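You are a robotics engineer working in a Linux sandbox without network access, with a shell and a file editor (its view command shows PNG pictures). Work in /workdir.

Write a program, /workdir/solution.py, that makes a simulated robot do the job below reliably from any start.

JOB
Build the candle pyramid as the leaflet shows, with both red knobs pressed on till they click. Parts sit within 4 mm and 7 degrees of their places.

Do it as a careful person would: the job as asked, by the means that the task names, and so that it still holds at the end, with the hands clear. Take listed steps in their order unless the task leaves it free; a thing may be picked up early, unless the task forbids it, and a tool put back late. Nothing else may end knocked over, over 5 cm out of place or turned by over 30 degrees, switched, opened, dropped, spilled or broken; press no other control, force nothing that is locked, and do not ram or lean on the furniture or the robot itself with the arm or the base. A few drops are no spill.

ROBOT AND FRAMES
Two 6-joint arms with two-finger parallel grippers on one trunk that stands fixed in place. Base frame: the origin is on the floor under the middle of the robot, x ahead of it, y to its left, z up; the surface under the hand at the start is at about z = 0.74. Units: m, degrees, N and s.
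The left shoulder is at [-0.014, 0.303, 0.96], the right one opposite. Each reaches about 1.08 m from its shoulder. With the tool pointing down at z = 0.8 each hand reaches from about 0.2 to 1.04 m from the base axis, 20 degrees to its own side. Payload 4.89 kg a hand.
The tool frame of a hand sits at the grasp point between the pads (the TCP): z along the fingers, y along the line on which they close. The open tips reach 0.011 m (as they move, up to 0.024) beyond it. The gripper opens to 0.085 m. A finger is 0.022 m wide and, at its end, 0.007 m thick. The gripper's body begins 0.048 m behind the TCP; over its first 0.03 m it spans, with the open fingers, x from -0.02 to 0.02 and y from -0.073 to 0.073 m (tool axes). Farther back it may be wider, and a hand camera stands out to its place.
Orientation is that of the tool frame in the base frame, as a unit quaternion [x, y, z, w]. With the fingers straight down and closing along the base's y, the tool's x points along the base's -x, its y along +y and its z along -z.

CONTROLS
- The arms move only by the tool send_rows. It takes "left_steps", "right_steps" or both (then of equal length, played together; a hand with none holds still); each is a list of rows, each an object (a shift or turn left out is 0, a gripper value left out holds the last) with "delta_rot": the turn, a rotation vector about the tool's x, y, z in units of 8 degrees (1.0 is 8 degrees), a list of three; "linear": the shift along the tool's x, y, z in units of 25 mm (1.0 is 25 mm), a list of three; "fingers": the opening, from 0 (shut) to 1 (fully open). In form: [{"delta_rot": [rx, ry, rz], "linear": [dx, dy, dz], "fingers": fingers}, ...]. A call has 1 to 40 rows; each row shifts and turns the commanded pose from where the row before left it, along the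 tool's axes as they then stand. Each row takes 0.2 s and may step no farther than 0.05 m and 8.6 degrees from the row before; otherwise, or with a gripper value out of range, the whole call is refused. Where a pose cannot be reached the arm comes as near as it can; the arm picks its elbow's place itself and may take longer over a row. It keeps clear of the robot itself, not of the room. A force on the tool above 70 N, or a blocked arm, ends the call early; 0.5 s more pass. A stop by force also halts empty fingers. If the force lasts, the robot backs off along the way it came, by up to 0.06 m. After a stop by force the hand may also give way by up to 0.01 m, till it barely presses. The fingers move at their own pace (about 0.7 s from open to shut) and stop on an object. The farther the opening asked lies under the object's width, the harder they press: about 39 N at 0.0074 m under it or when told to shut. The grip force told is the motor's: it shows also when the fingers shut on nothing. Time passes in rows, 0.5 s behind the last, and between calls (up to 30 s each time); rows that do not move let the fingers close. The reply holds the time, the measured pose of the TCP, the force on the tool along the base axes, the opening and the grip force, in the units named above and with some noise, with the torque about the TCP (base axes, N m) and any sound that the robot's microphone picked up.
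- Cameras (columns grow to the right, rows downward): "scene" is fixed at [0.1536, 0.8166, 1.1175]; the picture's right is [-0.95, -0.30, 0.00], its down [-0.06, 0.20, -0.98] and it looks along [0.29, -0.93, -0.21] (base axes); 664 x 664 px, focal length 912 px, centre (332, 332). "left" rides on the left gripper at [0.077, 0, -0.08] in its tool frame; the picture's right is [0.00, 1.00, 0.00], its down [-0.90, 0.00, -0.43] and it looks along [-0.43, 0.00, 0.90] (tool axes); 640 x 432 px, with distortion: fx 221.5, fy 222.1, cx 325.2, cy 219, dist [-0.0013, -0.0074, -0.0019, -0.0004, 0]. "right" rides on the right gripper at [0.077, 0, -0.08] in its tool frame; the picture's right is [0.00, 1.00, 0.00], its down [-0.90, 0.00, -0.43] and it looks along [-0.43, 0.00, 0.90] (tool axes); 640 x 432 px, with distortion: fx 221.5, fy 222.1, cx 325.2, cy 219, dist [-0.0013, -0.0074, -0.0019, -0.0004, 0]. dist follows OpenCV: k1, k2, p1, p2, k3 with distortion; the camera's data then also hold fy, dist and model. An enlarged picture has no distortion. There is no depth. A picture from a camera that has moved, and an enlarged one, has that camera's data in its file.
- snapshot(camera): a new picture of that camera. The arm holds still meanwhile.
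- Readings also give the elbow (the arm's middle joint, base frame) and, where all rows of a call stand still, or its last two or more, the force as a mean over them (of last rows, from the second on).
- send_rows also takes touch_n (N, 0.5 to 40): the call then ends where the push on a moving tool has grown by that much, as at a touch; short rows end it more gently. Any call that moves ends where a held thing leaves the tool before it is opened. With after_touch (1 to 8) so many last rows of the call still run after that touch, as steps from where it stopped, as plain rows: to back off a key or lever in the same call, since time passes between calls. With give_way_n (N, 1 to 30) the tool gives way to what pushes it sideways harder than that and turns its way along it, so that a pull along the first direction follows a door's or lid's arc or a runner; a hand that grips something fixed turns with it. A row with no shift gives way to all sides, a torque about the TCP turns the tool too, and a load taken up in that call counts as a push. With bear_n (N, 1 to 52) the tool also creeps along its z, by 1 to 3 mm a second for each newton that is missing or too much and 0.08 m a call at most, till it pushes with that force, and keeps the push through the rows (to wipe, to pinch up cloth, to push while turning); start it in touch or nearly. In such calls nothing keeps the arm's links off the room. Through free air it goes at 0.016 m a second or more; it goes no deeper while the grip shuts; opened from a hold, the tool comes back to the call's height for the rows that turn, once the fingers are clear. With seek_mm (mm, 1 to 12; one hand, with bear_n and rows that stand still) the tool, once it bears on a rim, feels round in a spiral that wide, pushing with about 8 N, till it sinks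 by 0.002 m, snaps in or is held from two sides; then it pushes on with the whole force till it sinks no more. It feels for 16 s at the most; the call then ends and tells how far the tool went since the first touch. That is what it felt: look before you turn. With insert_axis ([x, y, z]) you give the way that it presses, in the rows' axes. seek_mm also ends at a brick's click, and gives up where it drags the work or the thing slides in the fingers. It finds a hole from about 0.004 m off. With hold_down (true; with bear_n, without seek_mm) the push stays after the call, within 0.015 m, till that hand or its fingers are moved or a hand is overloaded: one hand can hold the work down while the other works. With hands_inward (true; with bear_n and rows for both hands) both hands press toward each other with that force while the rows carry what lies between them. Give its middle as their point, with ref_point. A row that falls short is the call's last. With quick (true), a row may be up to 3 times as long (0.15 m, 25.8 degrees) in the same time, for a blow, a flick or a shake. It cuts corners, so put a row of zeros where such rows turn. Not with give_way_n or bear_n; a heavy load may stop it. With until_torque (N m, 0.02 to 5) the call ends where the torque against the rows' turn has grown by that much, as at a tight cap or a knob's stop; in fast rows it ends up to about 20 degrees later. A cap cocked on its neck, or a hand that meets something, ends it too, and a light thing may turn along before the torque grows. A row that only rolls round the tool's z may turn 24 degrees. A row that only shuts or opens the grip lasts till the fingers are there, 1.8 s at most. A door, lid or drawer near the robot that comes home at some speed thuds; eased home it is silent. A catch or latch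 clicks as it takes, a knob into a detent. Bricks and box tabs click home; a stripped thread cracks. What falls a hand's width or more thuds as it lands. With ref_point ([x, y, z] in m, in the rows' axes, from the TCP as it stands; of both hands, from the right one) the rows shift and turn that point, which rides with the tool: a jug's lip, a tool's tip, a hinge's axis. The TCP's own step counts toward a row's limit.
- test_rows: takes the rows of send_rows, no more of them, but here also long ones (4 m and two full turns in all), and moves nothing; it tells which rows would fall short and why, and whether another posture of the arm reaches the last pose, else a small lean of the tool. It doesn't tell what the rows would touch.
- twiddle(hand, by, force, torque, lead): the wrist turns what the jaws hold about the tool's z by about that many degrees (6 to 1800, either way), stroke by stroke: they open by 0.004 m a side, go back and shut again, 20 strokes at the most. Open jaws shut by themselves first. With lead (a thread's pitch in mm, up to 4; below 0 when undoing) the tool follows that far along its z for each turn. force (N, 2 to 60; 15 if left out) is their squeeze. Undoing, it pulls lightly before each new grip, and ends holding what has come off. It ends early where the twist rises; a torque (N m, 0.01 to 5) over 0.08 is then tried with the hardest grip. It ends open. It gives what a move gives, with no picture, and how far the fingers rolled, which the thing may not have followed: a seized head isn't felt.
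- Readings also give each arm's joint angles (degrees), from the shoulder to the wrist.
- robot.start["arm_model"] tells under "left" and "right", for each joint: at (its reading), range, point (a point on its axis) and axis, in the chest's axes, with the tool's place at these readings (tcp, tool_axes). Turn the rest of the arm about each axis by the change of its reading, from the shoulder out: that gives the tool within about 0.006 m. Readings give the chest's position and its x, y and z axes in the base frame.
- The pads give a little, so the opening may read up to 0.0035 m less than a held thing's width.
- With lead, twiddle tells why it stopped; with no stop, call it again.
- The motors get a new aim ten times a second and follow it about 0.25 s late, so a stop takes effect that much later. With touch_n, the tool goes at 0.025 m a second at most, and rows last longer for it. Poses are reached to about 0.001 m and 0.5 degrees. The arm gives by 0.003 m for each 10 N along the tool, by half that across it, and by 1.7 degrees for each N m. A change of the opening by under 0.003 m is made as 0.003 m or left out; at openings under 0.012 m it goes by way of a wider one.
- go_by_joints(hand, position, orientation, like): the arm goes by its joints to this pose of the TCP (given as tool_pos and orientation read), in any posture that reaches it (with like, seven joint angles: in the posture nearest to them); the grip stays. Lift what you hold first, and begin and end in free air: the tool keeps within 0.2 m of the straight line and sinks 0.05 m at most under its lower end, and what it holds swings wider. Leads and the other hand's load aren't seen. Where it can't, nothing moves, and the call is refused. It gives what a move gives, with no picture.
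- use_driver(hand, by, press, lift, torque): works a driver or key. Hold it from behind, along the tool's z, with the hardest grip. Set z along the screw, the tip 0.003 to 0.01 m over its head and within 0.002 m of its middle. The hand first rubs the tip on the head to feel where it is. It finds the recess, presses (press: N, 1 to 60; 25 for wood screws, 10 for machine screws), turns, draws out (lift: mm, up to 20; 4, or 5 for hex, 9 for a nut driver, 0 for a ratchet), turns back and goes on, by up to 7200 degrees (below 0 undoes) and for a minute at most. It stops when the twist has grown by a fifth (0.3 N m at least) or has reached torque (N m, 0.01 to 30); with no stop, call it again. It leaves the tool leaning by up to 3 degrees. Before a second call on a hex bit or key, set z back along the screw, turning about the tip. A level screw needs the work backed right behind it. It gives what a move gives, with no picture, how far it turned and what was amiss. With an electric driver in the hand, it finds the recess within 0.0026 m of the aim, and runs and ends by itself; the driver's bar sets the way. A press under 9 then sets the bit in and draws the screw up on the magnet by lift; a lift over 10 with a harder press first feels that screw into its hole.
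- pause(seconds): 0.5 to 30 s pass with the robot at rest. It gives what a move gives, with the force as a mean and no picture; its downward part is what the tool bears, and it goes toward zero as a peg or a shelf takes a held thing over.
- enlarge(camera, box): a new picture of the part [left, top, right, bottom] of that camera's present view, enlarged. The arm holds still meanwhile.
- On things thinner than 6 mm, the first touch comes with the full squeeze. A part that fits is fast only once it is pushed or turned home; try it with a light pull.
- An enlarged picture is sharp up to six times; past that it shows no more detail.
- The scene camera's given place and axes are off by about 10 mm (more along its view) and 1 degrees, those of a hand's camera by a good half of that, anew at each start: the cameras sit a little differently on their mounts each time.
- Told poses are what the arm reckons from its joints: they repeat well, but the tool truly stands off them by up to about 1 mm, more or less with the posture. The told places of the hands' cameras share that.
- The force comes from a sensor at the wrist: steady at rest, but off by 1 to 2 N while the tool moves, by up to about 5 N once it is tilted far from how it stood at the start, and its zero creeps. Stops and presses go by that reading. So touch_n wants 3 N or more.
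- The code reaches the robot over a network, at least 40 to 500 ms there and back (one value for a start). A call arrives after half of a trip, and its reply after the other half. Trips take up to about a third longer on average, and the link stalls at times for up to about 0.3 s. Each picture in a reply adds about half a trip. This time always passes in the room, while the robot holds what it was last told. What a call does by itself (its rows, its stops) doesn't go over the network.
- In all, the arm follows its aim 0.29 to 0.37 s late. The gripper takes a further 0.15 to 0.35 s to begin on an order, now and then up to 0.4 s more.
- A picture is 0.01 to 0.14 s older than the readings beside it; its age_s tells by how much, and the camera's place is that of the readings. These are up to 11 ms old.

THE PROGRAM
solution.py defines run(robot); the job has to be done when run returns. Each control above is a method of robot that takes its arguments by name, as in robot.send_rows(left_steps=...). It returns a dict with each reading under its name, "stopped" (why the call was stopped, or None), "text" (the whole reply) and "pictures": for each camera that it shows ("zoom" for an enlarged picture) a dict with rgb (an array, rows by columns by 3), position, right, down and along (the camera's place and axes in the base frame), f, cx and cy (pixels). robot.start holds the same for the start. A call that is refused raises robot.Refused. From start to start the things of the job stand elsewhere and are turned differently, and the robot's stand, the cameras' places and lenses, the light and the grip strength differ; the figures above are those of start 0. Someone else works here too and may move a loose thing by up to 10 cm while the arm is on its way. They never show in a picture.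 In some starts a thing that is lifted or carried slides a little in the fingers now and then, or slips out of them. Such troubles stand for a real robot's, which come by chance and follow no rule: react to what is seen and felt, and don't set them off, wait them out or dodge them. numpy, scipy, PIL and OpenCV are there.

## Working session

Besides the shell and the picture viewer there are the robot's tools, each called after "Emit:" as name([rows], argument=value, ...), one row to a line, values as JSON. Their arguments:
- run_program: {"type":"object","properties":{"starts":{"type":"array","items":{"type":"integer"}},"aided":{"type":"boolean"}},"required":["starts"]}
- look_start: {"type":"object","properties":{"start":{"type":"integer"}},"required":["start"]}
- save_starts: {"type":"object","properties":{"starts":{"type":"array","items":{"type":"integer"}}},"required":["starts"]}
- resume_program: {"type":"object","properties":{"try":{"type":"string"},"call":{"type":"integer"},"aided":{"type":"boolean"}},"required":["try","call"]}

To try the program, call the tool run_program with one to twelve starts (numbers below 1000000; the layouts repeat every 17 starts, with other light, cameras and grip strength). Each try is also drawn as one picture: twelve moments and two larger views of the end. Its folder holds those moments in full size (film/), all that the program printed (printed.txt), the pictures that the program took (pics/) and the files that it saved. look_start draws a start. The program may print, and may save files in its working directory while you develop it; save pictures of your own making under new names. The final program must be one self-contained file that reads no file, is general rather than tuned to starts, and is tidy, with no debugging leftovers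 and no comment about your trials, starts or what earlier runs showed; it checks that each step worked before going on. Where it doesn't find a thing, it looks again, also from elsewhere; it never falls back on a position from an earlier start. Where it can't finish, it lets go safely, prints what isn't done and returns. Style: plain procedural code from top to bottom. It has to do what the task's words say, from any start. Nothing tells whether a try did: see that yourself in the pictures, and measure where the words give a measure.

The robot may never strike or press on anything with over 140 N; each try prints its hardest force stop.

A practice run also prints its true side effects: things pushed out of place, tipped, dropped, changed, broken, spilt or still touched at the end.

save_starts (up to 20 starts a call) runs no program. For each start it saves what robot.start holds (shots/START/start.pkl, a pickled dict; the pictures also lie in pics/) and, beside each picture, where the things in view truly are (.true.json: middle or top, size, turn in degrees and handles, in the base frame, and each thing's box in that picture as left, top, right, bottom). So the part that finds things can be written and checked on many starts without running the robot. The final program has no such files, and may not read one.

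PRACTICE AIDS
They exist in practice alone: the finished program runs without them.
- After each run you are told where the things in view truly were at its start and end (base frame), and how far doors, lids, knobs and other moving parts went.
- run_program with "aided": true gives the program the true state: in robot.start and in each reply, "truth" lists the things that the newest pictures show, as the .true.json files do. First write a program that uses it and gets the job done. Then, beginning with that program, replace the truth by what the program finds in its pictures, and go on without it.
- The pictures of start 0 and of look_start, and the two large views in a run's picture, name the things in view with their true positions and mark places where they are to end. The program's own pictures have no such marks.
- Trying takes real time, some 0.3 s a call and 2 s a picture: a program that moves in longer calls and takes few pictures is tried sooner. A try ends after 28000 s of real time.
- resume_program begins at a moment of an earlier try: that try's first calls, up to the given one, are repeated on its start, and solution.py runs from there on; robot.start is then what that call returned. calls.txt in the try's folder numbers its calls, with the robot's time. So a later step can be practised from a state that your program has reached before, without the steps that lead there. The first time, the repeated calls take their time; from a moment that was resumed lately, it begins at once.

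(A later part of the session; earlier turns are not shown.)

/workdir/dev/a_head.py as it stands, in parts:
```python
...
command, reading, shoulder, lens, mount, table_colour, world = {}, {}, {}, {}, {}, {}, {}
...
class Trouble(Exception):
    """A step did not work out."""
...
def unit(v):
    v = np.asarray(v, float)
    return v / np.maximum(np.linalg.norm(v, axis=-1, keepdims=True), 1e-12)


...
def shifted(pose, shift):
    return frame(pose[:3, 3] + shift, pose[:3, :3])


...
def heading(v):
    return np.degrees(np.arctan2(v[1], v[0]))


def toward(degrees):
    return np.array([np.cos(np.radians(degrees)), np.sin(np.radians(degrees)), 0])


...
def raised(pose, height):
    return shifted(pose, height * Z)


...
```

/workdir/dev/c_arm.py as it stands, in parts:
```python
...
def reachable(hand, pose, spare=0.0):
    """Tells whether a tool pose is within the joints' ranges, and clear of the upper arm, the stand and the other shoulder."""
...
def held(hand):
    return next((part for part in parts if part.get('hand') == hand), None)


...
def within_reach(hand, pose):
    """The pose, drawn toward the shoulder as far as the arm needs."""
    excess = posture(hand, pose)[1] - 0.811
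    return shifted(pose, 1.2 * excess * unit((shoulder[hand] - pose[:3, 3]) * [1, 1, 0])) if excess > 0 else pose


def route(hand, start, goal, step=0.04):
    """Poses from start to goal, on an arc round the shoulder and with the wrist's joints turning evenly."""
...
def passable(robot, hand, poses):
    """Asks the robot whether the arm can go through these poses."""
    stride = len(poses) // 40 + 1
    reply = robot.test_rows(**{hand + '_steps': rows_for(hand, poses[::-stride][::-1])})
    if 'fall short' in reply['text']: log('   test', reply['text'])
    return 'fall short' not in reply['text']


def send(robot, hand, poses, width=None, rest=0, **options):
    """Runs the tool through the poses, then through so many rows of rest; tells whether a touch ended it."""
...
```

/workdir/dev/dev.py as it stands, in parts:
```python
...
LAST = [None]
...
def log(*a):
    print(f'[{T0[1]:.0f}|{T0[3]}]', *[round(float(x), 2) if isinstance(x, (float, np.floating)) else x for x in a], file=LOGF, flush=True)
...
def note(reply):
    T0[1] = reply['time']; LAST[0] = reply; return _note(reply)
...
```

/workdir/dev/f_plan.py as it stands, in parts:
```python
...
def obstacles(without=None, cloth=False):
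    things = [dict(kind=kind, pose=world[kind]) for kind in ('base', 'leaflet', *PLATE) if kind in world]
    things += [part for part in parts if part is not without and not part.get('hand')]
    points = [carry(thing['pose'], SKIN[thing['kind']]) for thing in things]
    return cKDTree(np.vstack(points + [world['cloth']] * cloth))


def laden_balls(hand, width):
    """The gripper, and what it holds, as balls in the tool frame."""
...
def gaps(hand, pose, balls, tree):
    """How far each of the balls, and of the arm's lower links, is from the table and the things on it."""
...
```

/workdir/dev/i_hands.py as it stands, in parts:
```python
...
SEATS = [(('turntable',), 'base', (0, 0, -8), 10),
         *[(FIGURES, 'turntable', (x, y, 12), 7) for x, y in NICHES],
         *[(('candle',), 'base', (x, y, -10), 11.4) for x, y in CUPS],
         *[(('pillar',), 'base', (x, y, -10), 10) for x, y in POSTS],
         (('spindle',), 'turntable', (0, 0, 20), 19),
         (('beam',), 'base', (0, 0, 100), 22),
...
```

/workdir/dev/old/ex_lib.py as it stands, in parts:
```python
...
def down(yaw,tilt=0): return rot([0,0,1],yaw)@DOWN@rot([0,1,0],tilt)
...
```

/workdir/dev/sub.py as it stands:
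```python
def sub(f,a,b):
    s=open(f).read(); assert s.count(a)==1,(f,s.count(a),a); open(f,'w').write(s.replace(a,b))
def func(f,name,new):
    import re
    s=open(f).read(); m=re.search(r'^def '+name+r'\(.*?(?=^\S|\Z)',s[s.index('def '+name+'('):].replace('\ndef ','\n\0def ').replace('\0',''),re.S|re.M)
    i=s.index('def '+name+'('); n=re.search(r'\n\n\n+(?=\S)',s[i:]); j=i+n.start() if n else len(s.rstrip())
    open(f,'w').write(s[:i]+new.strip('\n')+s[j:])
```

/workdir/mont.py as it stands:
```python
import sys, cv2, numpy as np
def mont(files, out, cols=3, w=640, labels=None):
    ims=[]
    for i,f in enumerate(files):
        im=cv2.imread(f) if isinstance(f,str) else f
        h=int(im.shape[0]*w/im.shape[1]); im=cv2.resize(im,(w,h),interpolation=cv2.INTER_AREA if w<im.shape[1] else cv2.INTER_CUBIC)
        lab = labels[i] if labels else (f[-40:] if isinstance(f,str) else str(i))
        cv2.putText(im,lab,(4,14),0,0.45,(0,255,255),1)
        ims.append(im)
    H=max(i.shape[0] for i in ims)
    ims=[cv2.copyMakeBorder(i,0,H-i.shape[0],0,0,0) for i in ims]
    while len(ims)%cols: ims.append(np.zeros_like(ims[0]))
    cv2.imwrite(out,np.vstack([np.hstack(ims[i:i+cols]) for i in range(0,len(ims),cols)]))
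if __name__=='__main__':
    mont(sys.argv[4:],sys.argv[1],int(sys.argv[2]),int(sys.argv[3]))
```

```bash
cd /workdir/dev; cat h_work.py i_hands.py dev.py; cat build.sh resume.sh show.sh
```

```text
# ---------------------------------------------------------------- measuring from close by

def look_round(robot, hand, near, thing, focus, margin=0.012):
    """Two enlarged pictures of these points of a thing, from either side of a tool pose."""
    tree, balls = obstacles(cloth=True), laden_balls(hand, reading[hand]['width'])
    across = unit(near[:3, 1] * [1, 1, 0])
    ahead, views = np.cross(Z, across), []
    for side in (1, -1):
        best = -1, None
        for forth, aside, up in itertools.product((0, 0.05, -0.05, 0.11, -0.11), (0.04, 0.015), (0, 0.04, 0.09)):
            shift = forth * ahead + side * aside * across + up * Z
            tool = within_reach(hand, shifted(near, shift))
            steepness = 90 - angle_between((tool @ CAMERA)[:3, 3] - focus.mean(0), Z)
            rating = min(steepness, 45) / 60 + 4 * aside - 1.5 * np.linalg.norm(shift)
            if rating + 1 > best[0] and reachable(hand, tool, -0.003) and gaps(hand, tool, balls, tree).min() > 0.008:
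                best = max(best, (rating + foreseen(hand, tool, focus, thing), tool), key=lambda option: option[0])
        if best[1] is not None:
            fly(robot, hand, best[1])
            views.append(look(robot, hand, focus, thing, margin))
    return views


def bare_points(part, low=-1.0):
    """Some points of a part's surface that are not down in a hole, from a height along its axis upward."""
    points = carry(part['pose'], SKIN[part['kind']][SKIN[part['kind']][:, 2] > low][::5])
    return points[points[:, 2] > part.get('floor', 0)]


def inspect(robot, hand, near, part, slack):
    """Looks at a part from two sides and updates its pose; tells whether it is there."""
    views = look_round(robot, hand, near, part, bare_points(part), 0.008 + 2 * slack * MM)
    pose, share = refit(part, views, slack)
    log('  inspect', part['kind'], [v['n'] for v in views], 'share', share, 'moved', (pose - part['pose'])[:3, 3] / MM, 'at', pose[:3, 3], 'tilt', tilt(pose))
    if share > 0.4:
        part['pose'] = pose
    return share > 0.4


def move_base(pose):
    for part in parts:
        if 'seat' in part:
            part['pose'] = pose @ inv(world['base']) @ part['pose']
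    world['base'] = pose


def built(kind):
    return [part for part in parts if part['kind'] == kind and 'seat' in part]


def measure_base(robot, hand, near, spot):
    base = dict(kind='base', pose=world['base'])
    points = carry(base['pose'], outline('base', 1000 * Z)[:, :3] * MM)
    views = look_round(robot, hand, near, base, points[np.linalg.norm(points - spot, axis=1) < (0.11 if apart(frame(spot), base['pose']) < 0.03 else 0.07)])
    pose, share = fit(base, views, (2, 2, 1, 0.15, 0.15, 1))
    log('  base', [v['n'] for v in views], 'share', share, 'moved', (pose - base['pose'])[:3, 3] / MM, heading(pose[:3, 0]) - heading(base['pose'][:3, 0]), tilt(pose))
    if share < 0.5:
        raise Trouble('the base is not where it was')
    move_base(pose)


def measure_top(robot, hand, near, rod):
    """The middle of the upper end of a pillar or the spindle."""
    top = 2 * middle_of(rod['kind'])
    views = look_round(robot, hand, near, rod, bare_points(rod, top[2] - 0.045))
    lean = 2 if rod['kind'] == 'spindle' else 0.7
    pose, share = fit(rod, views, (0.5, 0.5, 0.7, lean, lean, 0))
    log('  top', rod['kind'], [v['n'] for v in views], 'share', share, 'moved', (carry(pose, top) - carry(rod['pose'], top)) / MM, 'tilt', tilt(pose))
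    if share < 0.3:
        raise Trouble(f"the {rod['kind']} is not where it was")
    rod['pose'] = pose
    return carry(pose, top)


def measure_grip(robot, hand, part):
    """Looks how the part lies in the fingers."""
    kind = part['kind']
    views = [look(robot, hand, carry(part['pose'], SKIN[kind]), part)]
    anchor = spun(part['pose'], heading(part['grip'][1, :3]) - 90) @ frame(GRIP[kind][1] * MM * Z)
    spin = 1 if kind in ('turntable', 'wheel') else 0.1 if kind == 'beam' else 0
    loose = fit(part, views, (3, 0.4, 4, 0.5, 6, 7 * spin), anchor)
    tight = fit(part, views, (0.4, 0.4, 0.7, 0.5, 1, 2 * spin), anchor)
    pose, share = tight if tight[1] > loose[1] - 0.08 else loose
    for name, (p, s) in (('loose', loose), ('tight', tight)):
        d = inv(anchor) @ p @ inv(part['pose']) @ anchor
        log('  grip', name, views[0]['n'], 'share', s, 'shift', d[:3, 3] / MM, 'foot', (p - part['pose'])[:3, 3] / MM, 'turn', Rotation.from_matrix(d[:3, :3]).as_rotvec(degrees=True))
    if share > 0.35:
        part.update(pose=pose, grip=inv(reading[hand]['pose']) @ pose)
    return share > 0.35


# ---------------------------------------------------------------- taking and placing

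def pick(robot, part, plan):
    """Comes down round a part, grips it and lifts it."""
    hand, kind = plan['hand'], part['kind']
    above = raised(plan['pick'], plan['rise'])
    fly(robot, hand, above, width=opening(kind))
    touched = go(robot, hand, plan['pick'], step=0.005, rest=1, touch_n=6)
    short = (reading[hand]['pose'] - plan['pick'])[2, 3]
    if touched: log('  down', touched, (reading[hand]['pose'] - plan['pick'])[:3, 3] / MM, reading[hand]['force'])
    if short < 0.003:
        settle(robot, hand, raised(plan['pick'], short + 0.0005 if touched else 0))
        offset = carry(inv(reading[hand]['pose']), plan['pick'][:3, 3]) * [1, 0, 1]
        width = set_fingers(robot, hand, 0)
        log('  shut', width / MM, reading[hand]['force'], (reading[hand]['pose'] - plan['pick'])[:3, 3] / MM)
        if abs(width - GRIP[kind][3] * MM) < 0.003:
            part.update(hand=hand, grip=shifted(plan['grip'], offset), floor=0, came_from=part['pose'])
            go(robot, hand, above, step=0.008)
            return
        set_fingers(robot, hand, opening(kind))
    go(robot, hand, above, step=0.01)
    raise Trouble(f'the fingers did not get round the {kind}')


def lower(robot, part, seat, depth):
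    """Brings the held part down toward a seat so deep, till it touches; tells how far short of it it ended."""
    hand, goal = part['hand'], seat @ inv(part['grip'])
    go(robot, hand, raised(goal, max(depth + 0.003, (command[hand] - goal)[2, 3])), step=0.02)
    settle(robot, hand, raised(goal, depth + 0.003))
    touched = go(robot, hand, raised(goal, -0.004), step=0.002, rest=2, touch_n=7)
    log('  lower', (part['pose'] - seat)[:3, 3] / MM, reading[hand]['force'], touched)
    return (part['pose'] - seat)[2, 3]


def press(robot, part, seat, force):
    """Pushes the held part on down with up to this force; tells how far short of its seat it is then."""
    hand = part['hand']
    short = (part['pose'] - seat)[2, 3]
    touched = go(robot, hand, raised(command[hand], -short - 0.002 - force * 0.0003), step=0.0012, rest=2, touch_n=force)
    log('  press', force, (part['pose'] - seat)[:3, 3] / MM, reading[hand]['force'], touched, LAST[0]['text'].split('chest axes')[-1][60:])
    return (part['pose'] - seat)[2, 3]


def insert(robot, part, seat, depth):
    """Puts the held part into a seat, feeling round for the hole if it lands on the rim."""
    hand, kind = part['hand'], part['kind']
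    across = unit(command[hand][:3, 1] * [1, 1, 0])
    ahead = np.cross(Z, across)
    for forth, aside in ((0, 0), (1.3, 0), (-1.3, 0), (0, 1.3), (0, -1.3), (2.6, 0), (-2.6, 0)):
        aim = shifted(seat, (forth * ahead + aside * across) * MM)
        short = lower(robot, part, aim, depth)
        if kind in TIGHT and (short > 0.001 or kind == 'knob'):
            short = press(robot, part, aim, 20)
            if short > 0.001 and short < depth - 0.002 or kind == 'knob':
                short = press(robot, part, aim, 38)
        if short < max(depth - 0.003, 0.003):
            return
        go(robot, hand, raised(command[hand], 0.005))
        measure_grip(robot, hand, part)
    raise Trouble(f'the {kind} does not go in')


def let_go(robot, part):
    """Opens the fingers and draws them up clear of the part."""
    hand, kind = part.pop('hand'), part['kind']
    set_fingers(robot, hand, opening(kind))
    go(robot, hand, within_reach(hand, raised(command[hand], rise_for(kind, part['pose'], command[hand]))), step=0.01)


def set_down(robot, part, rest):
    """Puts the held part down outside the pyramid."""
    hand, kind = part['hand'], part['kind']
    depth = SUNK[kind] * MM if kind in SUNK and tilt(rest) < 8 else 0
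    fly(robot, hand, within_reach(hand, raised(rest @ inv(part['grip']), depth + 0.025)))
    measure_grip(robot, hand, part)
    insert(robot, part, rest, depth)
    let_go(robot, part)
    part['floor'] = rest[2, 3] + depth if depth else 0


# ---------------------------------------------------------------- building

# The seats in the leaflet's order: what goes there, what it goes into or onto, its place there and how deep it goes (mm).
SEATS = [(('turntable',), 'base', (0, 0, -8), 10),
         *[(FIGURES, 'turntable', (x, y, 12), 7) for x, y in NICHES],
         *[(('candle',), 'base', (x, y, -10), 11.4) for x, y in CUPS],
         *[(('pillar',), 'base', (x, y, -10), 10) for x, y in POSTS],
         (('spindle',), 'turntable', (0, 0, 20), 19),
         (('beam',), 'base', (0, 0, 100), 22),
         *[(('knob',), 'base', (x, y, 112), 10) for x, y in POSTS],
         (('wheel',), 'base', (0, 0, 138), 14)]
TIGHT = ('candle', 'pillar', 'spindle', 'knob', 'wheel')


def pose_of(seat):
    _, host, place, _ = seat
    pose = world['base'] if host == 'base' else built(host)[0]['pose']
    return frame(carry(pose, np.multiply(place, MM)), turn(Z, heading(pose[:3, 0])))


def nearest(things, pose):
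    return min(things, key=lambda thing: apart(thing['pose'], pose))


def place(robot, part, seat, plan):
    """Carries the held part to its seat, measures both, and puts it in."""
    hand, kind, (_, host, _, depth) = part['hand'], part['kind'], seat
    depth, target = depth * MM, pose_of(seat)
    over = within_reach(hand, raised(spun(target, plan['turned']) @ inv(part['grip']), depth + (0.05 if kind == 'beam' else 0.02)))
    fly(robot, hand, over)
    if host == 'turntable':
        if not inspect(robot, hand, over, built(host)[0], 1.5):
            raise Trouble('the turntable is not where it was')
        target = pose_of(seat)
    elif kind in ('knob', 'wheel'):
        rod = nearest(built('pillar') + built('spindle'), target)
        target = frame(measure_top(robot, hand, over, rod) - depth * Z, target[:3, :3])
    else:
        measure_base(robot, hand, over, target[:3, 3] + depth * Z)
        target = pose_of(seat)
    if kind == 'beam':
        top = measure_top(robot, hand, over, built('spindle')[0])
    fly(robot, hand, over)
    measure_grip(robot, hand, part)
    target = spun(target, plan['turned'])
    if kind == 'beam':
        insert(robot, part, frame(top - 0.010 * Z, target[:3, :3]), 0.010)
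    insert(robot, part, target, depth)
    let_go(robot, part)
    part.update(seat=seat, pose=spun(target, -plan['turned']), floor=target[2, 3] + (depth if kind in SUNK else 0))
    inspect(robot, hand, command[hand], part, 2)
    log('  seated', kind, carry(inv(world['base']), part['pose'][:3, 3]) / MM, wrap(heading(part['pose'][:3, 0]) - heading(world['base'][:3, 0])))


def choose_way(part, seat):
    """The plan for a part, and the resting place that it leads to if the part has to be gripped anew."""
    target, depth = pose_of(seat), seat[3] * MM
    plan = choose_grasp(part, target, depth)
    if plan and plan['cost'] < 3.4:
        return None, plan
    rest, relay = choose_relay(part, target, depth, plan['cost'] + 0.5 if plan else np.inf)
    return (rest, relay) if relay else (None, plan)


def build_one(robot, seat):
    """Takes the part that is easiest to get for a seat, and puts it in or lays it ready."""
    def ease(part):
        plan = choose_grasp(part, pose_of(seat), seat[3] * MM)
        return plan['cost'] if plan else np.inf
    choice = [part for part in parts if part['kind'] in seat[0] and 'seat' not in part]
    if not choice:
        raise Trouble(f"no {' or '.join(seat[0])} was found")
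    part, looked = min(choice, key=ease), []
    while True:
        rest, plan = choose_way(part, seat)
        if not plan:
            raise Trouble(f"the {part['kind']} cannot be taken")
        hand = plan['hand']
        log(part['kind'], seat[2], hand, 'slant', plan['slant'], 'firm', plan['firm'], 'cost', plan['cost'], 'relay' * (rest is not None))
        make_room(robot, hand)
        if hand in looked:
            break
        looked.append(hand)
        if abs(reading[hand]['width'] - 0.06) > 0.01:
            set_fingers(robot, hand, 0.06)
        if not inspect(robot, hand, within_reach(hand, raised(plan['pick'], plan['rise'] + 0.01)), part, 4):
            raise Trouble(f"the {part['kind']} is not where it was")
    failed.append((part['kind'], hand, plan['pick']))
    pick(robot, part, plan)
    if rest is None:
        place(robot, part, seat, plan)
    else:
        set_down(robot, part, spun(rest, plan['turned']))
    failed.pop()


def open_seats():
    return [seat for seat in SEATS if all(part.get('seat') != seat for part in parts)]


def run(robot):
    try:
        get_ready(robot)
        if world['base'][:3, 1] @ world['base'][:3, 3] < 0 and not built('turntable'):
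            world['base'] = spun(world['base'], 180)
        while open_seats():
            checkpoint()
            build_one(robot, open_seats()[0])
        for hand in HANDS:
            park(robot, hand)
    except Trouble as trouble:
        log('TROUBLE', trouble)
        print(trouble)

import pickle, time, os, base64, traceback
np.set_printoptions(precision=2, suppress=True, linewidth=200)
T0 = [time.time(), 0.0, 0, 0]
LAST = [None]
RESUME = None
LOGF = open('log.txt', 'w')
def log(*a):
    print(f'[{T0[1]:.0f}|{T0[3]}]', *[round(float(x), 2) if isinstance(x, (float, np.floating)) else x for x in a], file=LOGF, flush=True)
_look, _note, _run, _get_ready = look, note, run, get_ready
def note(reply):
    T0[1] = reply['time']; LAST[0] = reply; return _note(reply)
def look(robot, hand, points=None, thing=None, margin=0.012):
    v = _look(robot, hand, points, thing, margin); T0[2] += 1; v['n'] = T0[2]
    d = {k: x for k, x in v.items() if k != 'image'}
    d.update(world={k: x for k, x in world.items() if k not in ('cloth', 'table')}, parts=[dict(p) for p in parts], table=dict(table_colour), time=T0[1], thing=thing and dict(thing), mounts=dict(mount))
    cv2.imwrite(f'v{T0[2]:03d}.png', robot.last['pictures']['zoom']['rgb'][:, :, ::-1]); pickle.dump(d, open(f'v{T0[2]:03d}.pkl', 'wb'))
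    return v
STATE = ('command', 'reading', 'shoulder', 'lens', 'mount', 'table_colour', 'world', 'parts', 'failed')
def checkpoint():
    pickle.dump(({k: globals()[k] for k in STATE}, T0), open(f'state{T0[3]}.pkl', 'wb'))
def get_ready(robot):
    if RESUME is None: return _get_ready(robot)
    S, t = pickle.loads(base64.b64decode(RESUME)); T0[1:] = t[1:]
    for k in STATE:
        if isinstance(S[k], dict): globals()[k].update(S[k])
        else: globals()[k][:] = S[k]
    note(robot.start)
class Counted:
    def __init__(s, r): s.r, s.start, s.Refused = r, r.start, r.Refused
    def __getattr__(s, name):
        def call(**k):
            s.last = getattr(s.r, name)(**k); T0[3] += 1; return s.last
        return call
def run(robot):
    try: _run(Counted(robot))
    except Exception: log('CRASH', traceback.format_exc()); raise
    finally: log('real', time.time() - T0[0])
#!/bin/bash
cd /workdir/dev
cat [a-k]_*.py dev.py $@ > ../solution.py
python3 -m py_compile ../solution.py && wc -l ../solution.py
#!/bin/bash
# usage: resume.sh run call
cd /workdir/dev
python3 -c "
import base64;print('RESUME =',repr(base64.b64encode(open('/workdir/runs/$1/state$2.pkl','rb').read()).decode()))" > /tmp/resume.py
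./build.sh /tmp/resume.py $3
#!/bin/bash
for d in "$@"; do echo == $d; grep -v -E "cal |found|overview|board|leaflet" /workdir/runs/$d/log.txt | sed 's/np.float64//g' | cut -c1-${W:-170}; done
```

```bash
cd /workdir; ls runs | tail -8; ls runs/015_start0 | head -30; ls runs/015_start0/film; ./dev/show.sh 015_start0 | tail -60; cat dev/off.py dev/ov.py dev/sub.py
```

```text
013_start0
013_start13
013_start7
013_start9
014_start0
014_start7
015_start0
015_start13
calls.txt
film
film.png
log.txt
pics
printed.txt
solution.py
state106.pkl
state147.pkl
state174.pkl
state215.pkl
state255.pkl
state293.pkl
state334.pkl
state375.pkl
state416.pkl
state63.pkl
v001.pkl
v001.png
v002.pkl
v002.png
v003.pkl
v003.png
v004.pkl
v004.png
v005.pkl
v005.png
v006.pkl
v006.png
v007.pkl
00_0s.png
01_26s.png
02_51s.png
03_85s.png
04_109s.png
05_139s.png
06_177s.png
07_222s.png
08_279s.png
09_367s.png
10_452s.png
11_554s.png
[313|242]   grip loose 50 share 0.82 shift [ 0.74 -0.    0.24] foot [ 0.09 -0.1   0.24] turn [0.17 0.95 0.  ]
[313|242]   grip tight 50 share 0.78 shift [0.08 0.02 0.18] foot [-0.02 -0.18  0.18] turn [ 0.13 -0.06  0.  ]
[318|246]   lower [-0.14 -0.33  6.43] [ 0.1 -2.1 -1.4] True
[322|247]   press 20 [ 0.01 -0.66 -2.07] [-3.  -1.4 13. ] False , 1.0]]
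[331|255]   inspect candle [51, 52] share 0.83 moved [ 0.18 -0.08 -0.9 ] at [ 0.51 -0.39  0.75] tilt 0.48
[331|255]   seated candle [ 50.92  51.18 -10.9 ] -0.0
[331|255] candle (-51, 51, -10) right slant 0.0 firm 11.0 cost 0.0 
[340|262]   inspect candle [53, 54] share 0.91 moved [-0.35  0.76 -0.16] at [ 0.44 -0.11  0.75] tilt 0.07
[340|262] candle (-51, 51, -10) right slant 0.0 firm 11.0 cost 0.01 
[352|270]   shut 13.7 [ 0.4 -0.9  0.9] [ 0.36 -0.13  0.35]
[360|279]   base [55, 56] share 0.68 moved [-0.1   0.05 -0.24] -0.1 0.04
[362|282]   grip loose 57 share 0.83 shift [0.13 0.01 0.64] foot [-0.27  0.05  0.64] turn [-0.32  0.02 -0.  ]
[362|282]   grip tight 57 share 0.83 shift [0.17 0.01 0.58] foot [-0.27  0.04  0.58] turn [-0.32  0.06  0.  ]
[367|285]   lower [ 0.2  -0.17 -0.37] [-0.4 -1.   5.4] False
[376|293]   inspect candle [58, 59] share 0.88 moved [ 0.05 -0.17 -1.25] at [ 0.59 -0.32  0.75] tilt 0.12
[376|293]   seated candle [-50.92  51.16 -11.25] -0.0
[376|293] candle (-51, -51, -10) right slant 0.0 firm 11.0 cost 0.19 
[386|300]   inspect candle [60, 61] share 0.9 moved [-0.18  0.55 -0.03] at [ 0.5  -0.04  0.75] tilt 0.03
[386|300] candle (-51, -51, -10) right slant 0.0 firm 11.0 cost 0.03 
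[399|308]   shut 13.7 [ 0.2 -0.9  0.7] [1.14 0.04 0.07]
[410|317]   base [62, 63] share 0.64 moved [-0.1  -0.77  0.06] 0.16 0.04
[411|320]   grip loose 64 share 0.82 shift [-0.24  0.04 -1.19] foot [ 0.36  0.56 -1.19] turn [-0.08  0.53  0.  ]
[411|320]   grip tight 64 share 0.83 shift [-0.35  0.04 -1.04] foot [ 0.37  0.54 -1.03] turn [-0.06  0.37  0.  ]
[421|326]   lower [ 0.14  0.19 -1.2 ] [ 0.5 -0.7  0.9] True
[429|334]   inspect candle [65, 66] share 0.78 moved [-0.1   0.14 -1.05] at [ 0.52 -0.24  0.75] tilt 0.27
[429|334]   seated candle [-51.02 -51.17 -11.05] -0.0
[429|334] candle (51, -51, -10) right slant 0.0 firm 11.0 cost 0.22 
[439|341]   inspect candle [67, 68] share 0.89 moved [-0.38  0.54 -0.2 ] at [ 0.5  -0.11  0.75] tilt 0.08
[439|341] candle (51, -51, -10) right slant 0.0 firm 11.0 cost 0.03 
[450|348]   shut 13.9 [ 0.1 -0.9  0.9] [ 0.27  0.01 -0.44]
[459|357]   base [69, 70] share 0.85 moved [ 0.23  0.47 -0.06] 0.09 0.01
[461|360]   grip loose 71 share 0.81 shift [0.87 0.01 0.15] foot [-0.22 -0.44  0.16] turn [0.07 0.49 0.  ]
[461|360]   grip tight 71 share 0.75 shift [ 0.13 -0.01  0.16] foot [-0.23 -0.47  0.17] turn [ 0.11 -0.5  -0.  ]
[469|366]   lower [-0.05 -0.07  7.55] [ 1.4 -1.2 -0.4] True
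[473|367]   press 20 [ 0.11 -0.02 -1.45] [-3.6 -1.  17.3] False , 1.0]]
[482|375]   inspect candle [72, 73] share 0.84 moved [ 0.2   0.23 -1.16] at [ 0.45 -0.31  0.75] tilt 0.03
[482|375]   seated candle [ 50.7  -51.04 -11.16] -0.0
[482|375] pillar (70, 0, -10) right slant 0.0 firm 11.0 cost 0.01 
[489|382]   inspect pillar [74, 75] share 0.89 moved [-0.53 -0.88  0.67] at [ 0.55 -0.14  0.75] tilt 0.13
[489|382] pillar (70, 0, -10) right slant 0.0 firm 11.0 cost 0.0 
[501|390]   shut 17.3 [ 0.3 -0.9  0.9] [-0.67  0.42  0.88]
[511|399]   base [76, 77] share 0.72 moved [-0.07  0.12 -0.08] 0.12 0.01
[513|402]   grip loose 78 share 0.93 shift [ 0.75  0.04 -0.61] foot [-1.11 -0.44 -0.62] turn [-0.25 -0.23 -0.  ]
[513|402]   grip tight 78 share 0.9 shift [ 0.08  0.   -0.08] foot [-1.04 -0.31 -0.08] turn [-0.26 -0.53 -0.  ]
[522|408]   lower [-0.77 -0.12  0.33] [ 0.5 -1.2  1.2] True
[530|416]   inspect pillar [79, 80] share 0.85 moved [-0.62 -0.2   0.56] at [ 0.46 -0.36  0.75] tilt 0.08
[530|416]   seated pillar [70.6  -0.26 -9.44] 0.0
[530|416] pillar (-70, 0, -10) right slant 0.0 firm 11.0 cost 0.02 
[537|423]   inspect pillar [81, 82] share 0.85 moved [-1.06 -0.21  0.05] at [ 0.55 -0.02  0.75] tilt 0.06
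[537|423] pillar (-70, 0, -10) right slant 0.0 firm 11.0 cost 0.02 
[550|431]   shut 17.3 [-0.1 -0.9  0.4] [ 0.37 -0.72 -0.37]
[554|434]    astray [   4.87 -201.97 -125.46] 61]
right joints allow a turn about the tool's z of: [40.0, -300.0]
chest position: [-0.0, 0.0002, 0.9598]
chest axes: [[1.0, 0.0002, 0.0], [-0.0002, 1.0, -0.0001], [0.0, 0.0001, 1.0]]
heard: thud
stopped in row 6 (right hand): the held thing left the tool; the commanded pose is now the measured one
[554|434]    lost stopped in row 6 (right hand): the held thing left the tool; the commanded pose is now the measured one 0.0
[554|434] TROUBLE the pillar slipped out of the fingers
[554|434] real 608.49
import glob,sys,pickle,json,time
for _f in sorted(glob.glob('/workdir/dev/[a-k]_*.py')): exec(compile(open(_f).read(),_f,'exec'))
np.set_printoptions(precision=4,suppress=True,linewidth=200)
def log(*a): print(*[round(float(x),4) if isinstance(x,(float,np.floating)) else x for x in a])
shoulder.update(left=np.array([.06,.42,.96]),right=np.array([.06,-.42,.96])); mount.update(left=CAMERA,right=CAMERA)
def load(run,n):
    f=glob.glob(f'/workdir/runs/{run}/v{n:03d}.pkl')[0]
    d=pickle.load(open(f,'rb')); d['rgb']=cv2.imread(f[:-4]+'.png')[:,:,::-1].copy()
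    d['image']=cv2.GaussianBlur(d['rgb'].astype(np.float32),(0,0),0.7)+8
    d['size']=np.array(d['rgb'].shape[1::-1])
    if 'near' not in d: d['near']=depth_map(d)
    return d
def draw(view,pts,im=None,col=(0,255,0),scale=1):
    if im is None: im=cv2.resize(view['rgb'][:,:,::-1],None,fx=scale,fy=scale,interpolation=cv2.INTER_CUBIC)
    for u in project(view,pts): cv2.circle(im,tuple(np.round(((u+.5)*scale-.5)*16).astype(int).clip(-99999,99999).tolist()),12,col,-1,cv2.LINE_AA,4)
    return im
def overlay(view,kind,pose,im=None,col=(255,255,0),scale=1,others=()):
    P=carry(pose,outline(kind,carry(inv(pose),view['camera'][:3,3])/MM)[:,:3]*MM)
    return draw(view,P[in_sight(view,P)],im,col,scale)
def truth(s):
    T={}
    for c in ('scene','left','right'):
        for t in json.load(open(f'/workdir/shots/{s%17}/pics/000_{c}.true.json'))['things']: T[(t['name'],tuple(t['centre']))]=t
    return list(T.values())
sys.path.append('/workdir')
from mont import mont
def state(run):
    d=glob.glob(f'/workdir/runs/{run}')[0]
    st=pickle.load(open(d+'/state.pkl','rb')); mount.update(st['mount']); table_colour.update(st['table']); world.clear(); world['base']=st['base']; parts.clear(); shoulder.update(st['shoulder'])
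    import re
    ns=[int(x) for l in open(d+'/log.txt') if 'overview' in l for x in re.findall(r'\d+',l.split('overview')[1])]
    V=[load(run,n) for n in ns]
    for h in HANDS: learn_table_colour(h,[v for v in V if v['hand']==h])
    return V
NAMES={'thin candle':'candle','turned pillar':'pillar','wooden tree':'tree','wooden snowman':'snowman','thin spindle':'spindle','white turntable':'turntable','green beam':'beam','vane wheel':'wheel','round knob':'knob'}
MID={'candle':31.5,'pillar':66,'tree':27.5,'snowman':26.5,'spindle':70,'turntable':19.5,'beam':6,'wheel':20,'knob':10.5}
def err(s,kind,pose):
    c=carry(pose,MID[kind]*MM*Z); T=[t for t in truth(s) if NAMES.get(t['name'])==kind]
    if not T: return -1.
    return min(np.linalg.norm(c-t['centre']) for t in T)/MM
for _h in HANDS: lens[_h]=dict(f=221.5,centre=np.array([325.,219]),size=np.array([640,432])); command[_h]=frame([.4,-.6*SIDE[_h],1.06],pointing(0)); reading[_h]=dict(pose=command[_h],width=.085)
def scatter(sets,title='',W=620,H=520):
    A=np.vstack([s[0] for s in sets if len(s[0])]); lo,hi=A.min(0),A.max(0); pad=(hi-lo)*.04+1e-9; lo=lo-pad; hi=hi+pad
    im=np.full((H,W,3),255,np.uint8); f=lambda p:(int((p[0]-lo[0])/(hi[0]-lo[0])*W),int(H-(p[1]-lo[1])/(hi[1]-lo[1])*H))
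    for k in (0,1):
        st=10**np.floor(np.log10((hi-lo)[k]/3)); st*=5 if (hi-lo)[k]/st>20 else 2 if (hi-lo)[k]/st>12 else 1
        for x in np.arange(np.ceil(lo[k]/st)*st,hi[k],st):
            a,b=((x,lo[1]),(x,hi[1])) if k==0 else ((lo[0],x),(hi[0],x)); cv2.line(im,f(a),f(b),(220,220,220)); cv2.putText(im,f'{x:.3g}',(f(a)[0]+2,f(a)[1]-3),0,.4,(0,0,0))
    for P,c,r in sets:
        for p in P: cv2.circle(im,f(p),r,c,-1)
    cv2.putText(im,title,(200,14),0,.55,(0,0,0)); return im
from off import *
# usage: ov.py run n[:kind] ...  overlay of the looked-at thing (prior cyan; pose at the following view magenta)
run=sys.argv[1]; ims=[]
for a in sys.argv[2:]:
    if '_start' in a: run=a; continue
    n=int(a); v=load(run,n); th=v['thing']; im=v['rgb'][:,:,::-1].copy()
    if th: im=overlay(v,th['kind'],th['pose'],im)
    ims.append((im,f'{run[-7:]} {n} {th and th["kind"]}'))
mont([i for i,_ in ims],'/workdir/v/m.png',min(4,len(ims)),480,[l for _,l in ims])
def sub(f,a,b):
    s=open(f).read(); assert s.count(a)==1,(f,s.count(a),a); open(f,'w').write(s.replace(a,b))
def func(f,name,new):
    import re
    s=open(f).read(); m=re.search(r'^def '+name+r'\(.*?(?=^\S|\Z)',s[s.index('def '+name+'('):].replace('\ndef ','\n\0def ').replace('\0',''),re.S|re.M)
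    i=s.index('def '+name+'('); n=re.search(r'\n\n\n+(?=\S)',s[i:]); j=i+n.start() if n else len(s.rstrip())
    open(f,'w').write(s[:i]+new.strip('\n')+s[j:])
```

View /workdir/start0/pics/000_scene.png

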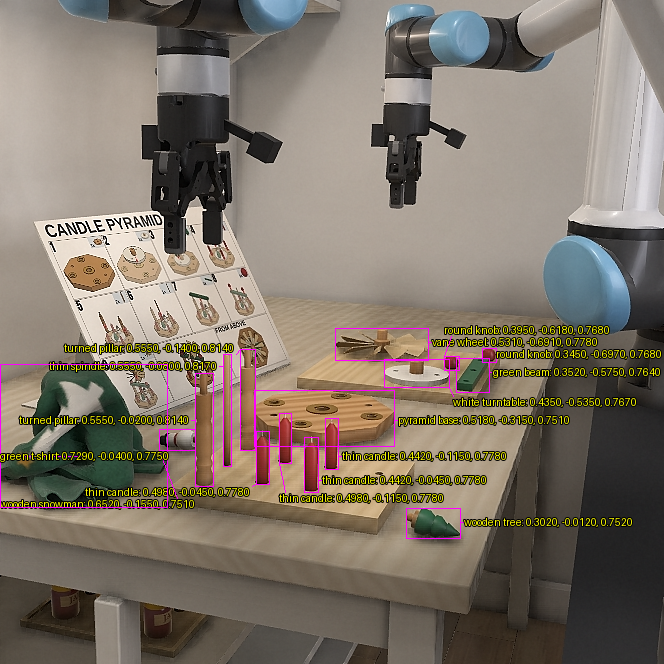

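View /workdir/runs/015_start0/film/11_554s.png

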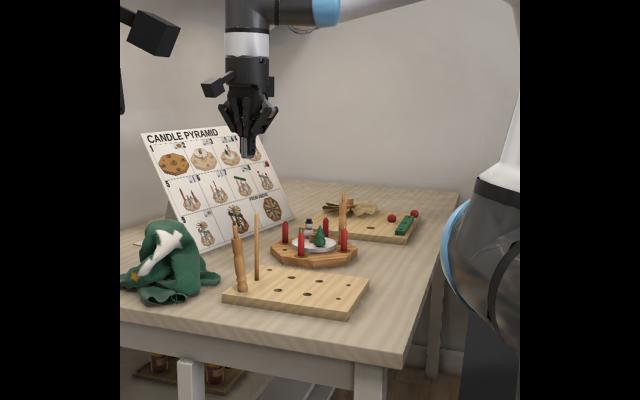

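```bash
cd /workdir; tail -12 runs/015_start0/calls.txt | cut -c1-260; cat runs/015_start0/printed.txt; ls runs/015_start0/pics | tail -5; ls -la runs/015_start0 | grep -v -E "v[0-9]{3}"
```

```text
423 537.3 s enlarge
424 538.0 s test_rows
425 539.3 s send_rows
426 542.6 s send_rows
427 543.9 s send_rows
428 545.3 s send_rows
429 546.6 s send_rows
430 547.9 s send_rows
431 549.5 s send_rows
432 551.8 s send_rows
433 552.0 s test_rows
434 553.9 s send_rows
the pillar slipped out of the fingers
460_zoom.png
465_zoom.json
465_zoom.png
468_zoom.json
468_zoom.png
total 37640
drwxr-xr-x  4 agent agent    4096 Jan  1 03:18 .
drwxr-xr-x 38 agent agent    4096 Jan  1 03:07 ..
-rw-r--r--  1 agent agent    9194 Jan  1  1970 calls.txt
drwxr-xr-x  2 agent agent    4096 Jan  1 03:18 film
-rw-r--r--  1 agent agent 1183882 Jan  1  1970 film.png
-rw-r--r--  1 agent agent    9980 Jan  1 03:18 log.txt
drwxr-xr-x  2 agent agent    4096 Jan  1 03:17 pics
-rw-r--r--  1 agent agent      38 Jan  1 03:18 printed.txt
-rw-r--r--  1 agent agent   72789 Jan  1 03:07 solution.py
-rw-r--r--  1 agent agent  305121 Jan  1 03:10 state106.pkl
-rw-r--r--  1 agent agent  305491 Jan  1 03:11 state147.pkl
-rw-r--r--  1 agent agent  305815 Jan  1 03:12 state174.pkl
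-rw-r--r--  1 agent agent  305857 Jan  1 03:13 state215.pkl
-rw-r--r--  1 agent agent  306222 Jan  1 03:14 state255.pkl
-rw-r--r--  1 agent agent  306592 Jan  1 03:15 state293.pkl
-rw-r--r--  1 agent agent  306958 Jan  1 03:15 state334.pkl
-rw-r--r--  1 agent agent  307324 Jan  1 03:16 state375.pkl
-rw-r--r--  1 agent agent  307685 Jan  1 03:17 state416.pkl
-rw-r--r--  1 agent agent  304729 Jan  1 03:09 state63.pkl
```

```bash
cd /workdir/dev; cat > /tmp/e.py <<'EOF'
from sub import *
sub('i_hands.py',"(x, y, -10), 11.4)","(x, y, -11), 12.4)")
sub('h_work.py',"(3, 0.4, 4, 0.5, 6, 7 * spin)","(3, 0.4, 4, 2.5, 6, 7 * spin)")
func('f_plan.py','fly','''
def ways(hand, start, goal):
    """Ways from start to goal as corner poses: the direct one, then up, across and down. A load is kept low."""
    yield [start, goal]
    path, swerves = (goal - start)[:3, 3] * [1, 1, 0], (0, 0.07, -0.07, 0.15, -0.15)
    aside = np.cross(Z, unit(path)) if np.linalg.norm(path) > 0.05 else toward(heading(start[:3, 3] - shoulder[hand]))
    options = itertools.product((0, 0.02, 0.04, 0.07, 0.1, 0.14, 0.19), swerves, swerves)
    for rise, first, last in sorted(options, key=lambda way: way[0] + (0.2 if held(hand) else 0.8) * (abs(way[1]) + abs(way[2]))):
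        a, b = (within_reach(hand, raised(pose, max(start[2, 3], goal[2, 3]) + rise - pose[2, 3])) for pose in (start, goal))
        leg = route(hand, a, b, 0.02)
        bends = [within_reach(hand, shifted(leg[k], swerve * aside)) for k, swerve in ((len(leg) // 8, first), (-1 - len(leg) // 8, last)) if swerve]
        if all(reachable(hand, bend, -0.003) for bend in bends):
            yield [start, a, *bends, b, goal]


def fly(robot, hand, goal, width=None):
    """Goes to a pose by the mildest way that is clear of everything."""
    tree, balls = obstacles(cloth=True), laden_balls(hand, max(reading[hand]['width'], width or 0))
    ends, narrow = min(gaps(hand, pose, balls, tree).min() for pose in (command[hand], goal)), []
    for corners in ways(hand, command[hand], goal):
        level, gap = corners[1:-1] or corners, np.inf
        for pose in itertools.chain(level, *(route(hand, a, b, 0.012) for a, b in zip(level, level[1:]))):
            gap = min(gap, gaps(hand, pose, balls, tree).min())
            if gap < 0.002:
                break
        poses = [pose for a, b in zip(corners, corners[1:]) if not np.allclose(a, b, atol=1e-5) for pose in route(hand, a, b) + [b]] or [goal]
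        if gap < (min(0.014, ends - 0.001) if len(corners) == 2 and ends > 0.007 else 0.014):
            narrow += [(gap, poses)] * bool(gap > 0.002)
        elif passable(robot, hand, poses):
            break
    else:
        poses = next((way for _, way in sorted(narrow, key=lambda way: -way[0]) if passable(robot, hand, way)), None)
    if poses is None:
        raise Trouble(f'the {hand} hand has no clear way')
    if held(hand) and len(corners) > 2: log('   carry', [np.round(c[:3, 3], 2).tolist() for c in corners])
    send(robot, hand, poses, width=width)
''')
sub('i_hands.py',"LAST[0]['text'].split('chest axes')[-1][60:])","heard())")
sub('i_hands.py',"reading[hand]['force'], touched)\n    return (part['pose'] - seat)[2, 3]\n\n\ndef press","reading[hand]['force'], touched, heard())\n    return (part['pose'] - seat)[2, 3]\n\n\ndef press")
sub('dev.py',"def log(*a):","def heard(): return [l for l in LAST[0]['text'].split('\\n') if 'heard' in l]\ndef log(*a):")
EOF
python3 /tmp/e.py; ./resume.sh 015_start0 416
```

```text
1442 ../solution.pyTraceback (most recent call last):
  File "/tmp/e.py", line 1, in <module>
    from sub import *
ModuleNotFoundError: No module named 'sub'
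```

```bash
cd /workdir/dev; PYTHONPATH=. python3 /tmp/e.py; ./resume.sh 015_start0 416
```

```text
1454 ../solution.py
```

Emit:
resume_program(try="runs/015_start0", call=416)

```text
start 0: the program ran to its end; ended at 530 s after 0 calls; force stops 0; side effects: none; picture: runs/016_start0/film.png
truly, at the start (base frame, m): pyramid base middle [0.518, -0.315, 0.751], turned 41.0 degrees; thin candle middle [0.442, -0.045, 0.778], turned -90.0 degrees; thin candle middle [0.442, -0.115, 0.778], turned -90.0 degrees; thin candle middle [0.498, -0.045, 0.778], turned -90.0 degrees; thin candle middle [0.498, -0.115, 0.778], turned -90.0 degrees; turned pillar middle [0.555, -0.02, 0.814], turned -90.0 degrees; turned pillar middle [0.555, -0.14, 0.814], turned -90.0 degrees; wooden tree middle [0.302, -0.012, 0.752], turned 87.0 degrees; wooden snowman middle [0.652, -0.155, 0.751], turned 86.0 degrees; thin spindle middle [0.555, -0.08, 0.817], turned -90.0 degrees; white turntable middle [0.435, -0.535, 0.767], turned -90.0 degrees; green beam middle [0.352, -0.575, 0.764], turned -90.0 degrees; vane wheel middle [0.531, -0.691, 0.778], turned 93.0 degrees; round knob middle [0.395, -0.618, 0.768], turned 126.0 degrees; round knob middle [0.345, -0.697, 0.768], turned -114.0 degrees; green t-shirt middle [0.729, -0.04, 0.775], its own corners (two of the hem, then the upper outer ends) [[0.631, -0.061, 0.742], [0.721, -0.075, 0.741], [0.8, -0.11, 0.741], [0.694, 0.058, 0.741]], the middle of its top edge [0.826, -0.001, 0.748], 22% lying open
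truly, at the end (base frame, m): pyramid base middle [0.518, -0.315, 0.751], turned 41.0 degrees; thin candle middle [0.513, -0.387, 0.781], turned 131.0 degrees; thin candle middle [0.59, -0.32, 0.781], turned -109.0 degrees; thin candle middle [0.524, -0.242, 0.781], turned 161.0 degrees; thin candle middle [0.447, -0.309, 0.781], turned 123.0 degrees; turned pillar middle [0.555, -0.02, 0.814], turned -90.0 degrees; turned pillar middle [0.465, -0.361, 0.816], turned -124.0 degrees; wooden tree middle [0.497, -0.29, 0.791], turned -170.0 degrees; wooden snowman middle [0.54, -0.34, 0.791], turned -140.0 degrees; thin spindle middle [0.555, -0.08, 0.817], turned -90.0 degrees; white turntable middle [0.518, -0.315, 0.771], turned -140.0 degrees; green beam middle [0.352, -0.575, 0.764], turned -90.0 degrees; vane wheel middle [0.531, -0.691, 0.778], turned 93.0 degrees; round knob middle [0.395, -0.618, 0.768], turned 126.0 degrees; round knob middle [0.345, -0.697, 0.768], turned -114.0 degrees; small peg board middle [0.47, -0.08, 0.749], turned -90.0 degrees
no candle was found
```

```bash
cd /workdir/dev; cat > /tmp/e.py <<'EOF'
from sub import *
sub('dev.py',"    note(robot.start)\n","    for p in parts:\n        if 'seat' in p: p['seat'] = next(s for s in SEATS if s[0] == p['seat'][0] and s[2][:2] == p['seat'][2][:2])\n    note(robot.start)\n")
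EOF
PYTHONPATH=. python3 /tmp/e.py; ./resume.sh 015_start0 416
```

```text
1456 ../solution.py
```

Emit:
resume_program(try="runs/015_start0", call=416)

```text
start 0: the program ran to its end; ended at 578 s after 36 calls; force stops 0; side effects: none; picture: runs/017_start0/film.png
truly, at the start (base frame, m): pyramid base middle [0.518, -0.315, 0.751], turned 41.0 degrees; thin candle middle [0.442, -0.045, 0.778], turned -90.0 degrees; thin candle middle [0.442, -0.115, 0.778], turned -90.0 degrees; thin candle middle [0.498, -0.045, 0.778], turned -90.0 degrees; thin candle middle [0.498, -0.115, 0.778], turned -90.0 degrees; turned pillar middle [0.555, -0.02, 0.814], turned -90.0 degrees; turned pillar middle [0.555, -0.14, 0.814], turned -90.0 degrees; wooden tree middle [0.302, -0.012, 0.752], turned 87.0 degrees; wooden snowman middle [0.652, -0.155, 0.751], turned 86.0 degrees; thin spindle middle [0.555, -0.08, 0.817], turned -90.0 degrees; white turntable middle [0.435, -0.535, 0.767], turned -90.0 degrees; green beam middle [0.352, -0.575, 0.764], turned -90.0 degrees; vane wheel middle [0.531, -0.691, 0.778], turned 93.0 degrees; round knob middle [0.395, -0.618, 0.768], turned 126.0 degrees; round knob middle [0.345, -0.697, 0.768], turned -114.0 degrees; green t-shirt middle [0.729, -0.04, 0.775], its own corners (two of the hem, then the upper outer ends) [[0.631, -0.061, 0.742], [0.721, -0.075, 0.741], [0.8, -0.11, 0.741], [0.694, 0.058, 0.741]], the middle of its top edge [0.826, -0.001, 0.748], 22% lying open
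truly, at the end (base frame, m): pyramid base middle [0.518, -0.315, 0.751], turned 41.0 degrees; thin candle middle [0.513, -0.387, 0.781], turned 131.0 degrees; thin candle middle [0.59, -0.32, 0.781], turned -109.0 degrees; thin candle middle [0.524, -0.242, 0.781], turned 161.0 degrees; thin candle middle [0.447, -0.309, 0.781], turned 123.0 degrees; turned pillar middle [0.572, -0.269, 0.816], turned -109.0 degrees; turned pillar middle [0.471, -0.355, 0.817], turned -123.0 degrees; wooden tree middle [0.497, -0.289, 0.791], turned -170.0 degrees; wooden snowman middle [0.54, -0.34, 0.791], turned -140.0 degrees; thin spindle middle [0.555, -0.08, 0.817], turned -90.0 degrees; white turntable middle [0.518, -0.315, 0.771], turned -140.0 degrees; green beam middle [0.352, -0.575, 0.764], turned -90.0 degrees; vane wheel middle [0.531, -0.691, 0.778], turned 93.0 degrees; round knob middle [0.395, -0.618, 0.768], turned 126.0 degrees; round knob middle [0.345, -0.697, 0.768], turned -114.0 degrees; small peg board middle [0.47, -0.08, 0.749], turned -90.0 degrees
the right arm did not get there: None
```

```bash
cd /workdir; W=420 ./dev/show.sh 017_start0; ls runs/017_start0/film
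```

```text
== 017_start0
[530|416] pillar (-70, 0, -10) right slant 0.0 firm 11.0 cost 0.02 
[537|423]   inspect pillar [81, 82] share 0.88 moved [-1.22 -0.17 -0.33] at [ 0.55 -0.02  0.75] tilt 0.06
[537|423] pillar (-70, 0, -10) right slant 0.0 firm 11.0 cost 0.02 
[549|431]   shut 17.3 [-0.2 -1.7  0.4] [ 0.41  0.19 -0.5 ]
[552|433]    carry [[0.55, -0.02, 0.91], [0.55, -0.02, 0.91], [0.49, -0.06, 0.91], [0.57, -0.27, 0.91], [0.57, -0.27, 0.89]]
[559|440]   base [83, 84] share 0.6 moved [ 0.13 -0.08  0.  ] -0.04 0.01
[561|443]   grip loose 85 share 0.93 shift [ 0.77 -0.   -0.42] foot [-0.15 -0.62 -0.43] turn [ 0.13  0.1  -0.  ]
[561|443]   grip tight 85 share 0.9 shift [ 0.11 -0.02  0.09] foot [-0.08 -0.49  0.09] turn [ 0.13 -0.2  -0.  ]
[570|449]   lower [ 0.18 -0.05  1.56] [-0.1 -1.3  1.3] True []
[572|450]   press 20 [0.57 0.34 1.56] [ 0.2 -1.6  1.5] True []
[576|451]   press 38 [ 2.05  1.45 -1.74] [-3.2 -0.1 30.6] False []
[578|452]    astray [ -0.7   -0.6  -11.86] : 0.03
right_gripper_force: 0.1
right_joint angles: [1.8, 17.5, 0.0, 115.3, 133.1, 89.5, 125.9]
right_elbow: [0.1881, -0.409, 1.3651]
right joints allow a turn about the tool's z of: [50.0, -300.0]
chest position: [-0.0, 0.0001, 0.9601]
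chest axes: [[1.0, 0.0, 0.0], [0.0, 1.0, 0.0], [0.0, 0.0, 1.0]]
[578|452] TROUBLE the right arm did not get there: None
[578|452] real 64.48
00_530s.png
01_530s.png
02_530s.png
03_557s.png
04_557s.png
05_557s.png
06_557s.png
07_557s.png
08_557s.png
09_578s.png
10_578s.png
11_578s.png
```

```bash
cd /workdir; python3 -c "
from mont import mont
import cv2
ims=[cv2.resize(cv2.imread(f'runs/017_start0/film/{n}.png')[100:330,180:480],None,fx=2.4,fy=2.4,interpolation=cv2.INTER_CUBIC) for n in ('08_557s','11_578s')]
mont(ims,'v/m.png',2,720,['557','578'])"
```

```text
(no output)
```

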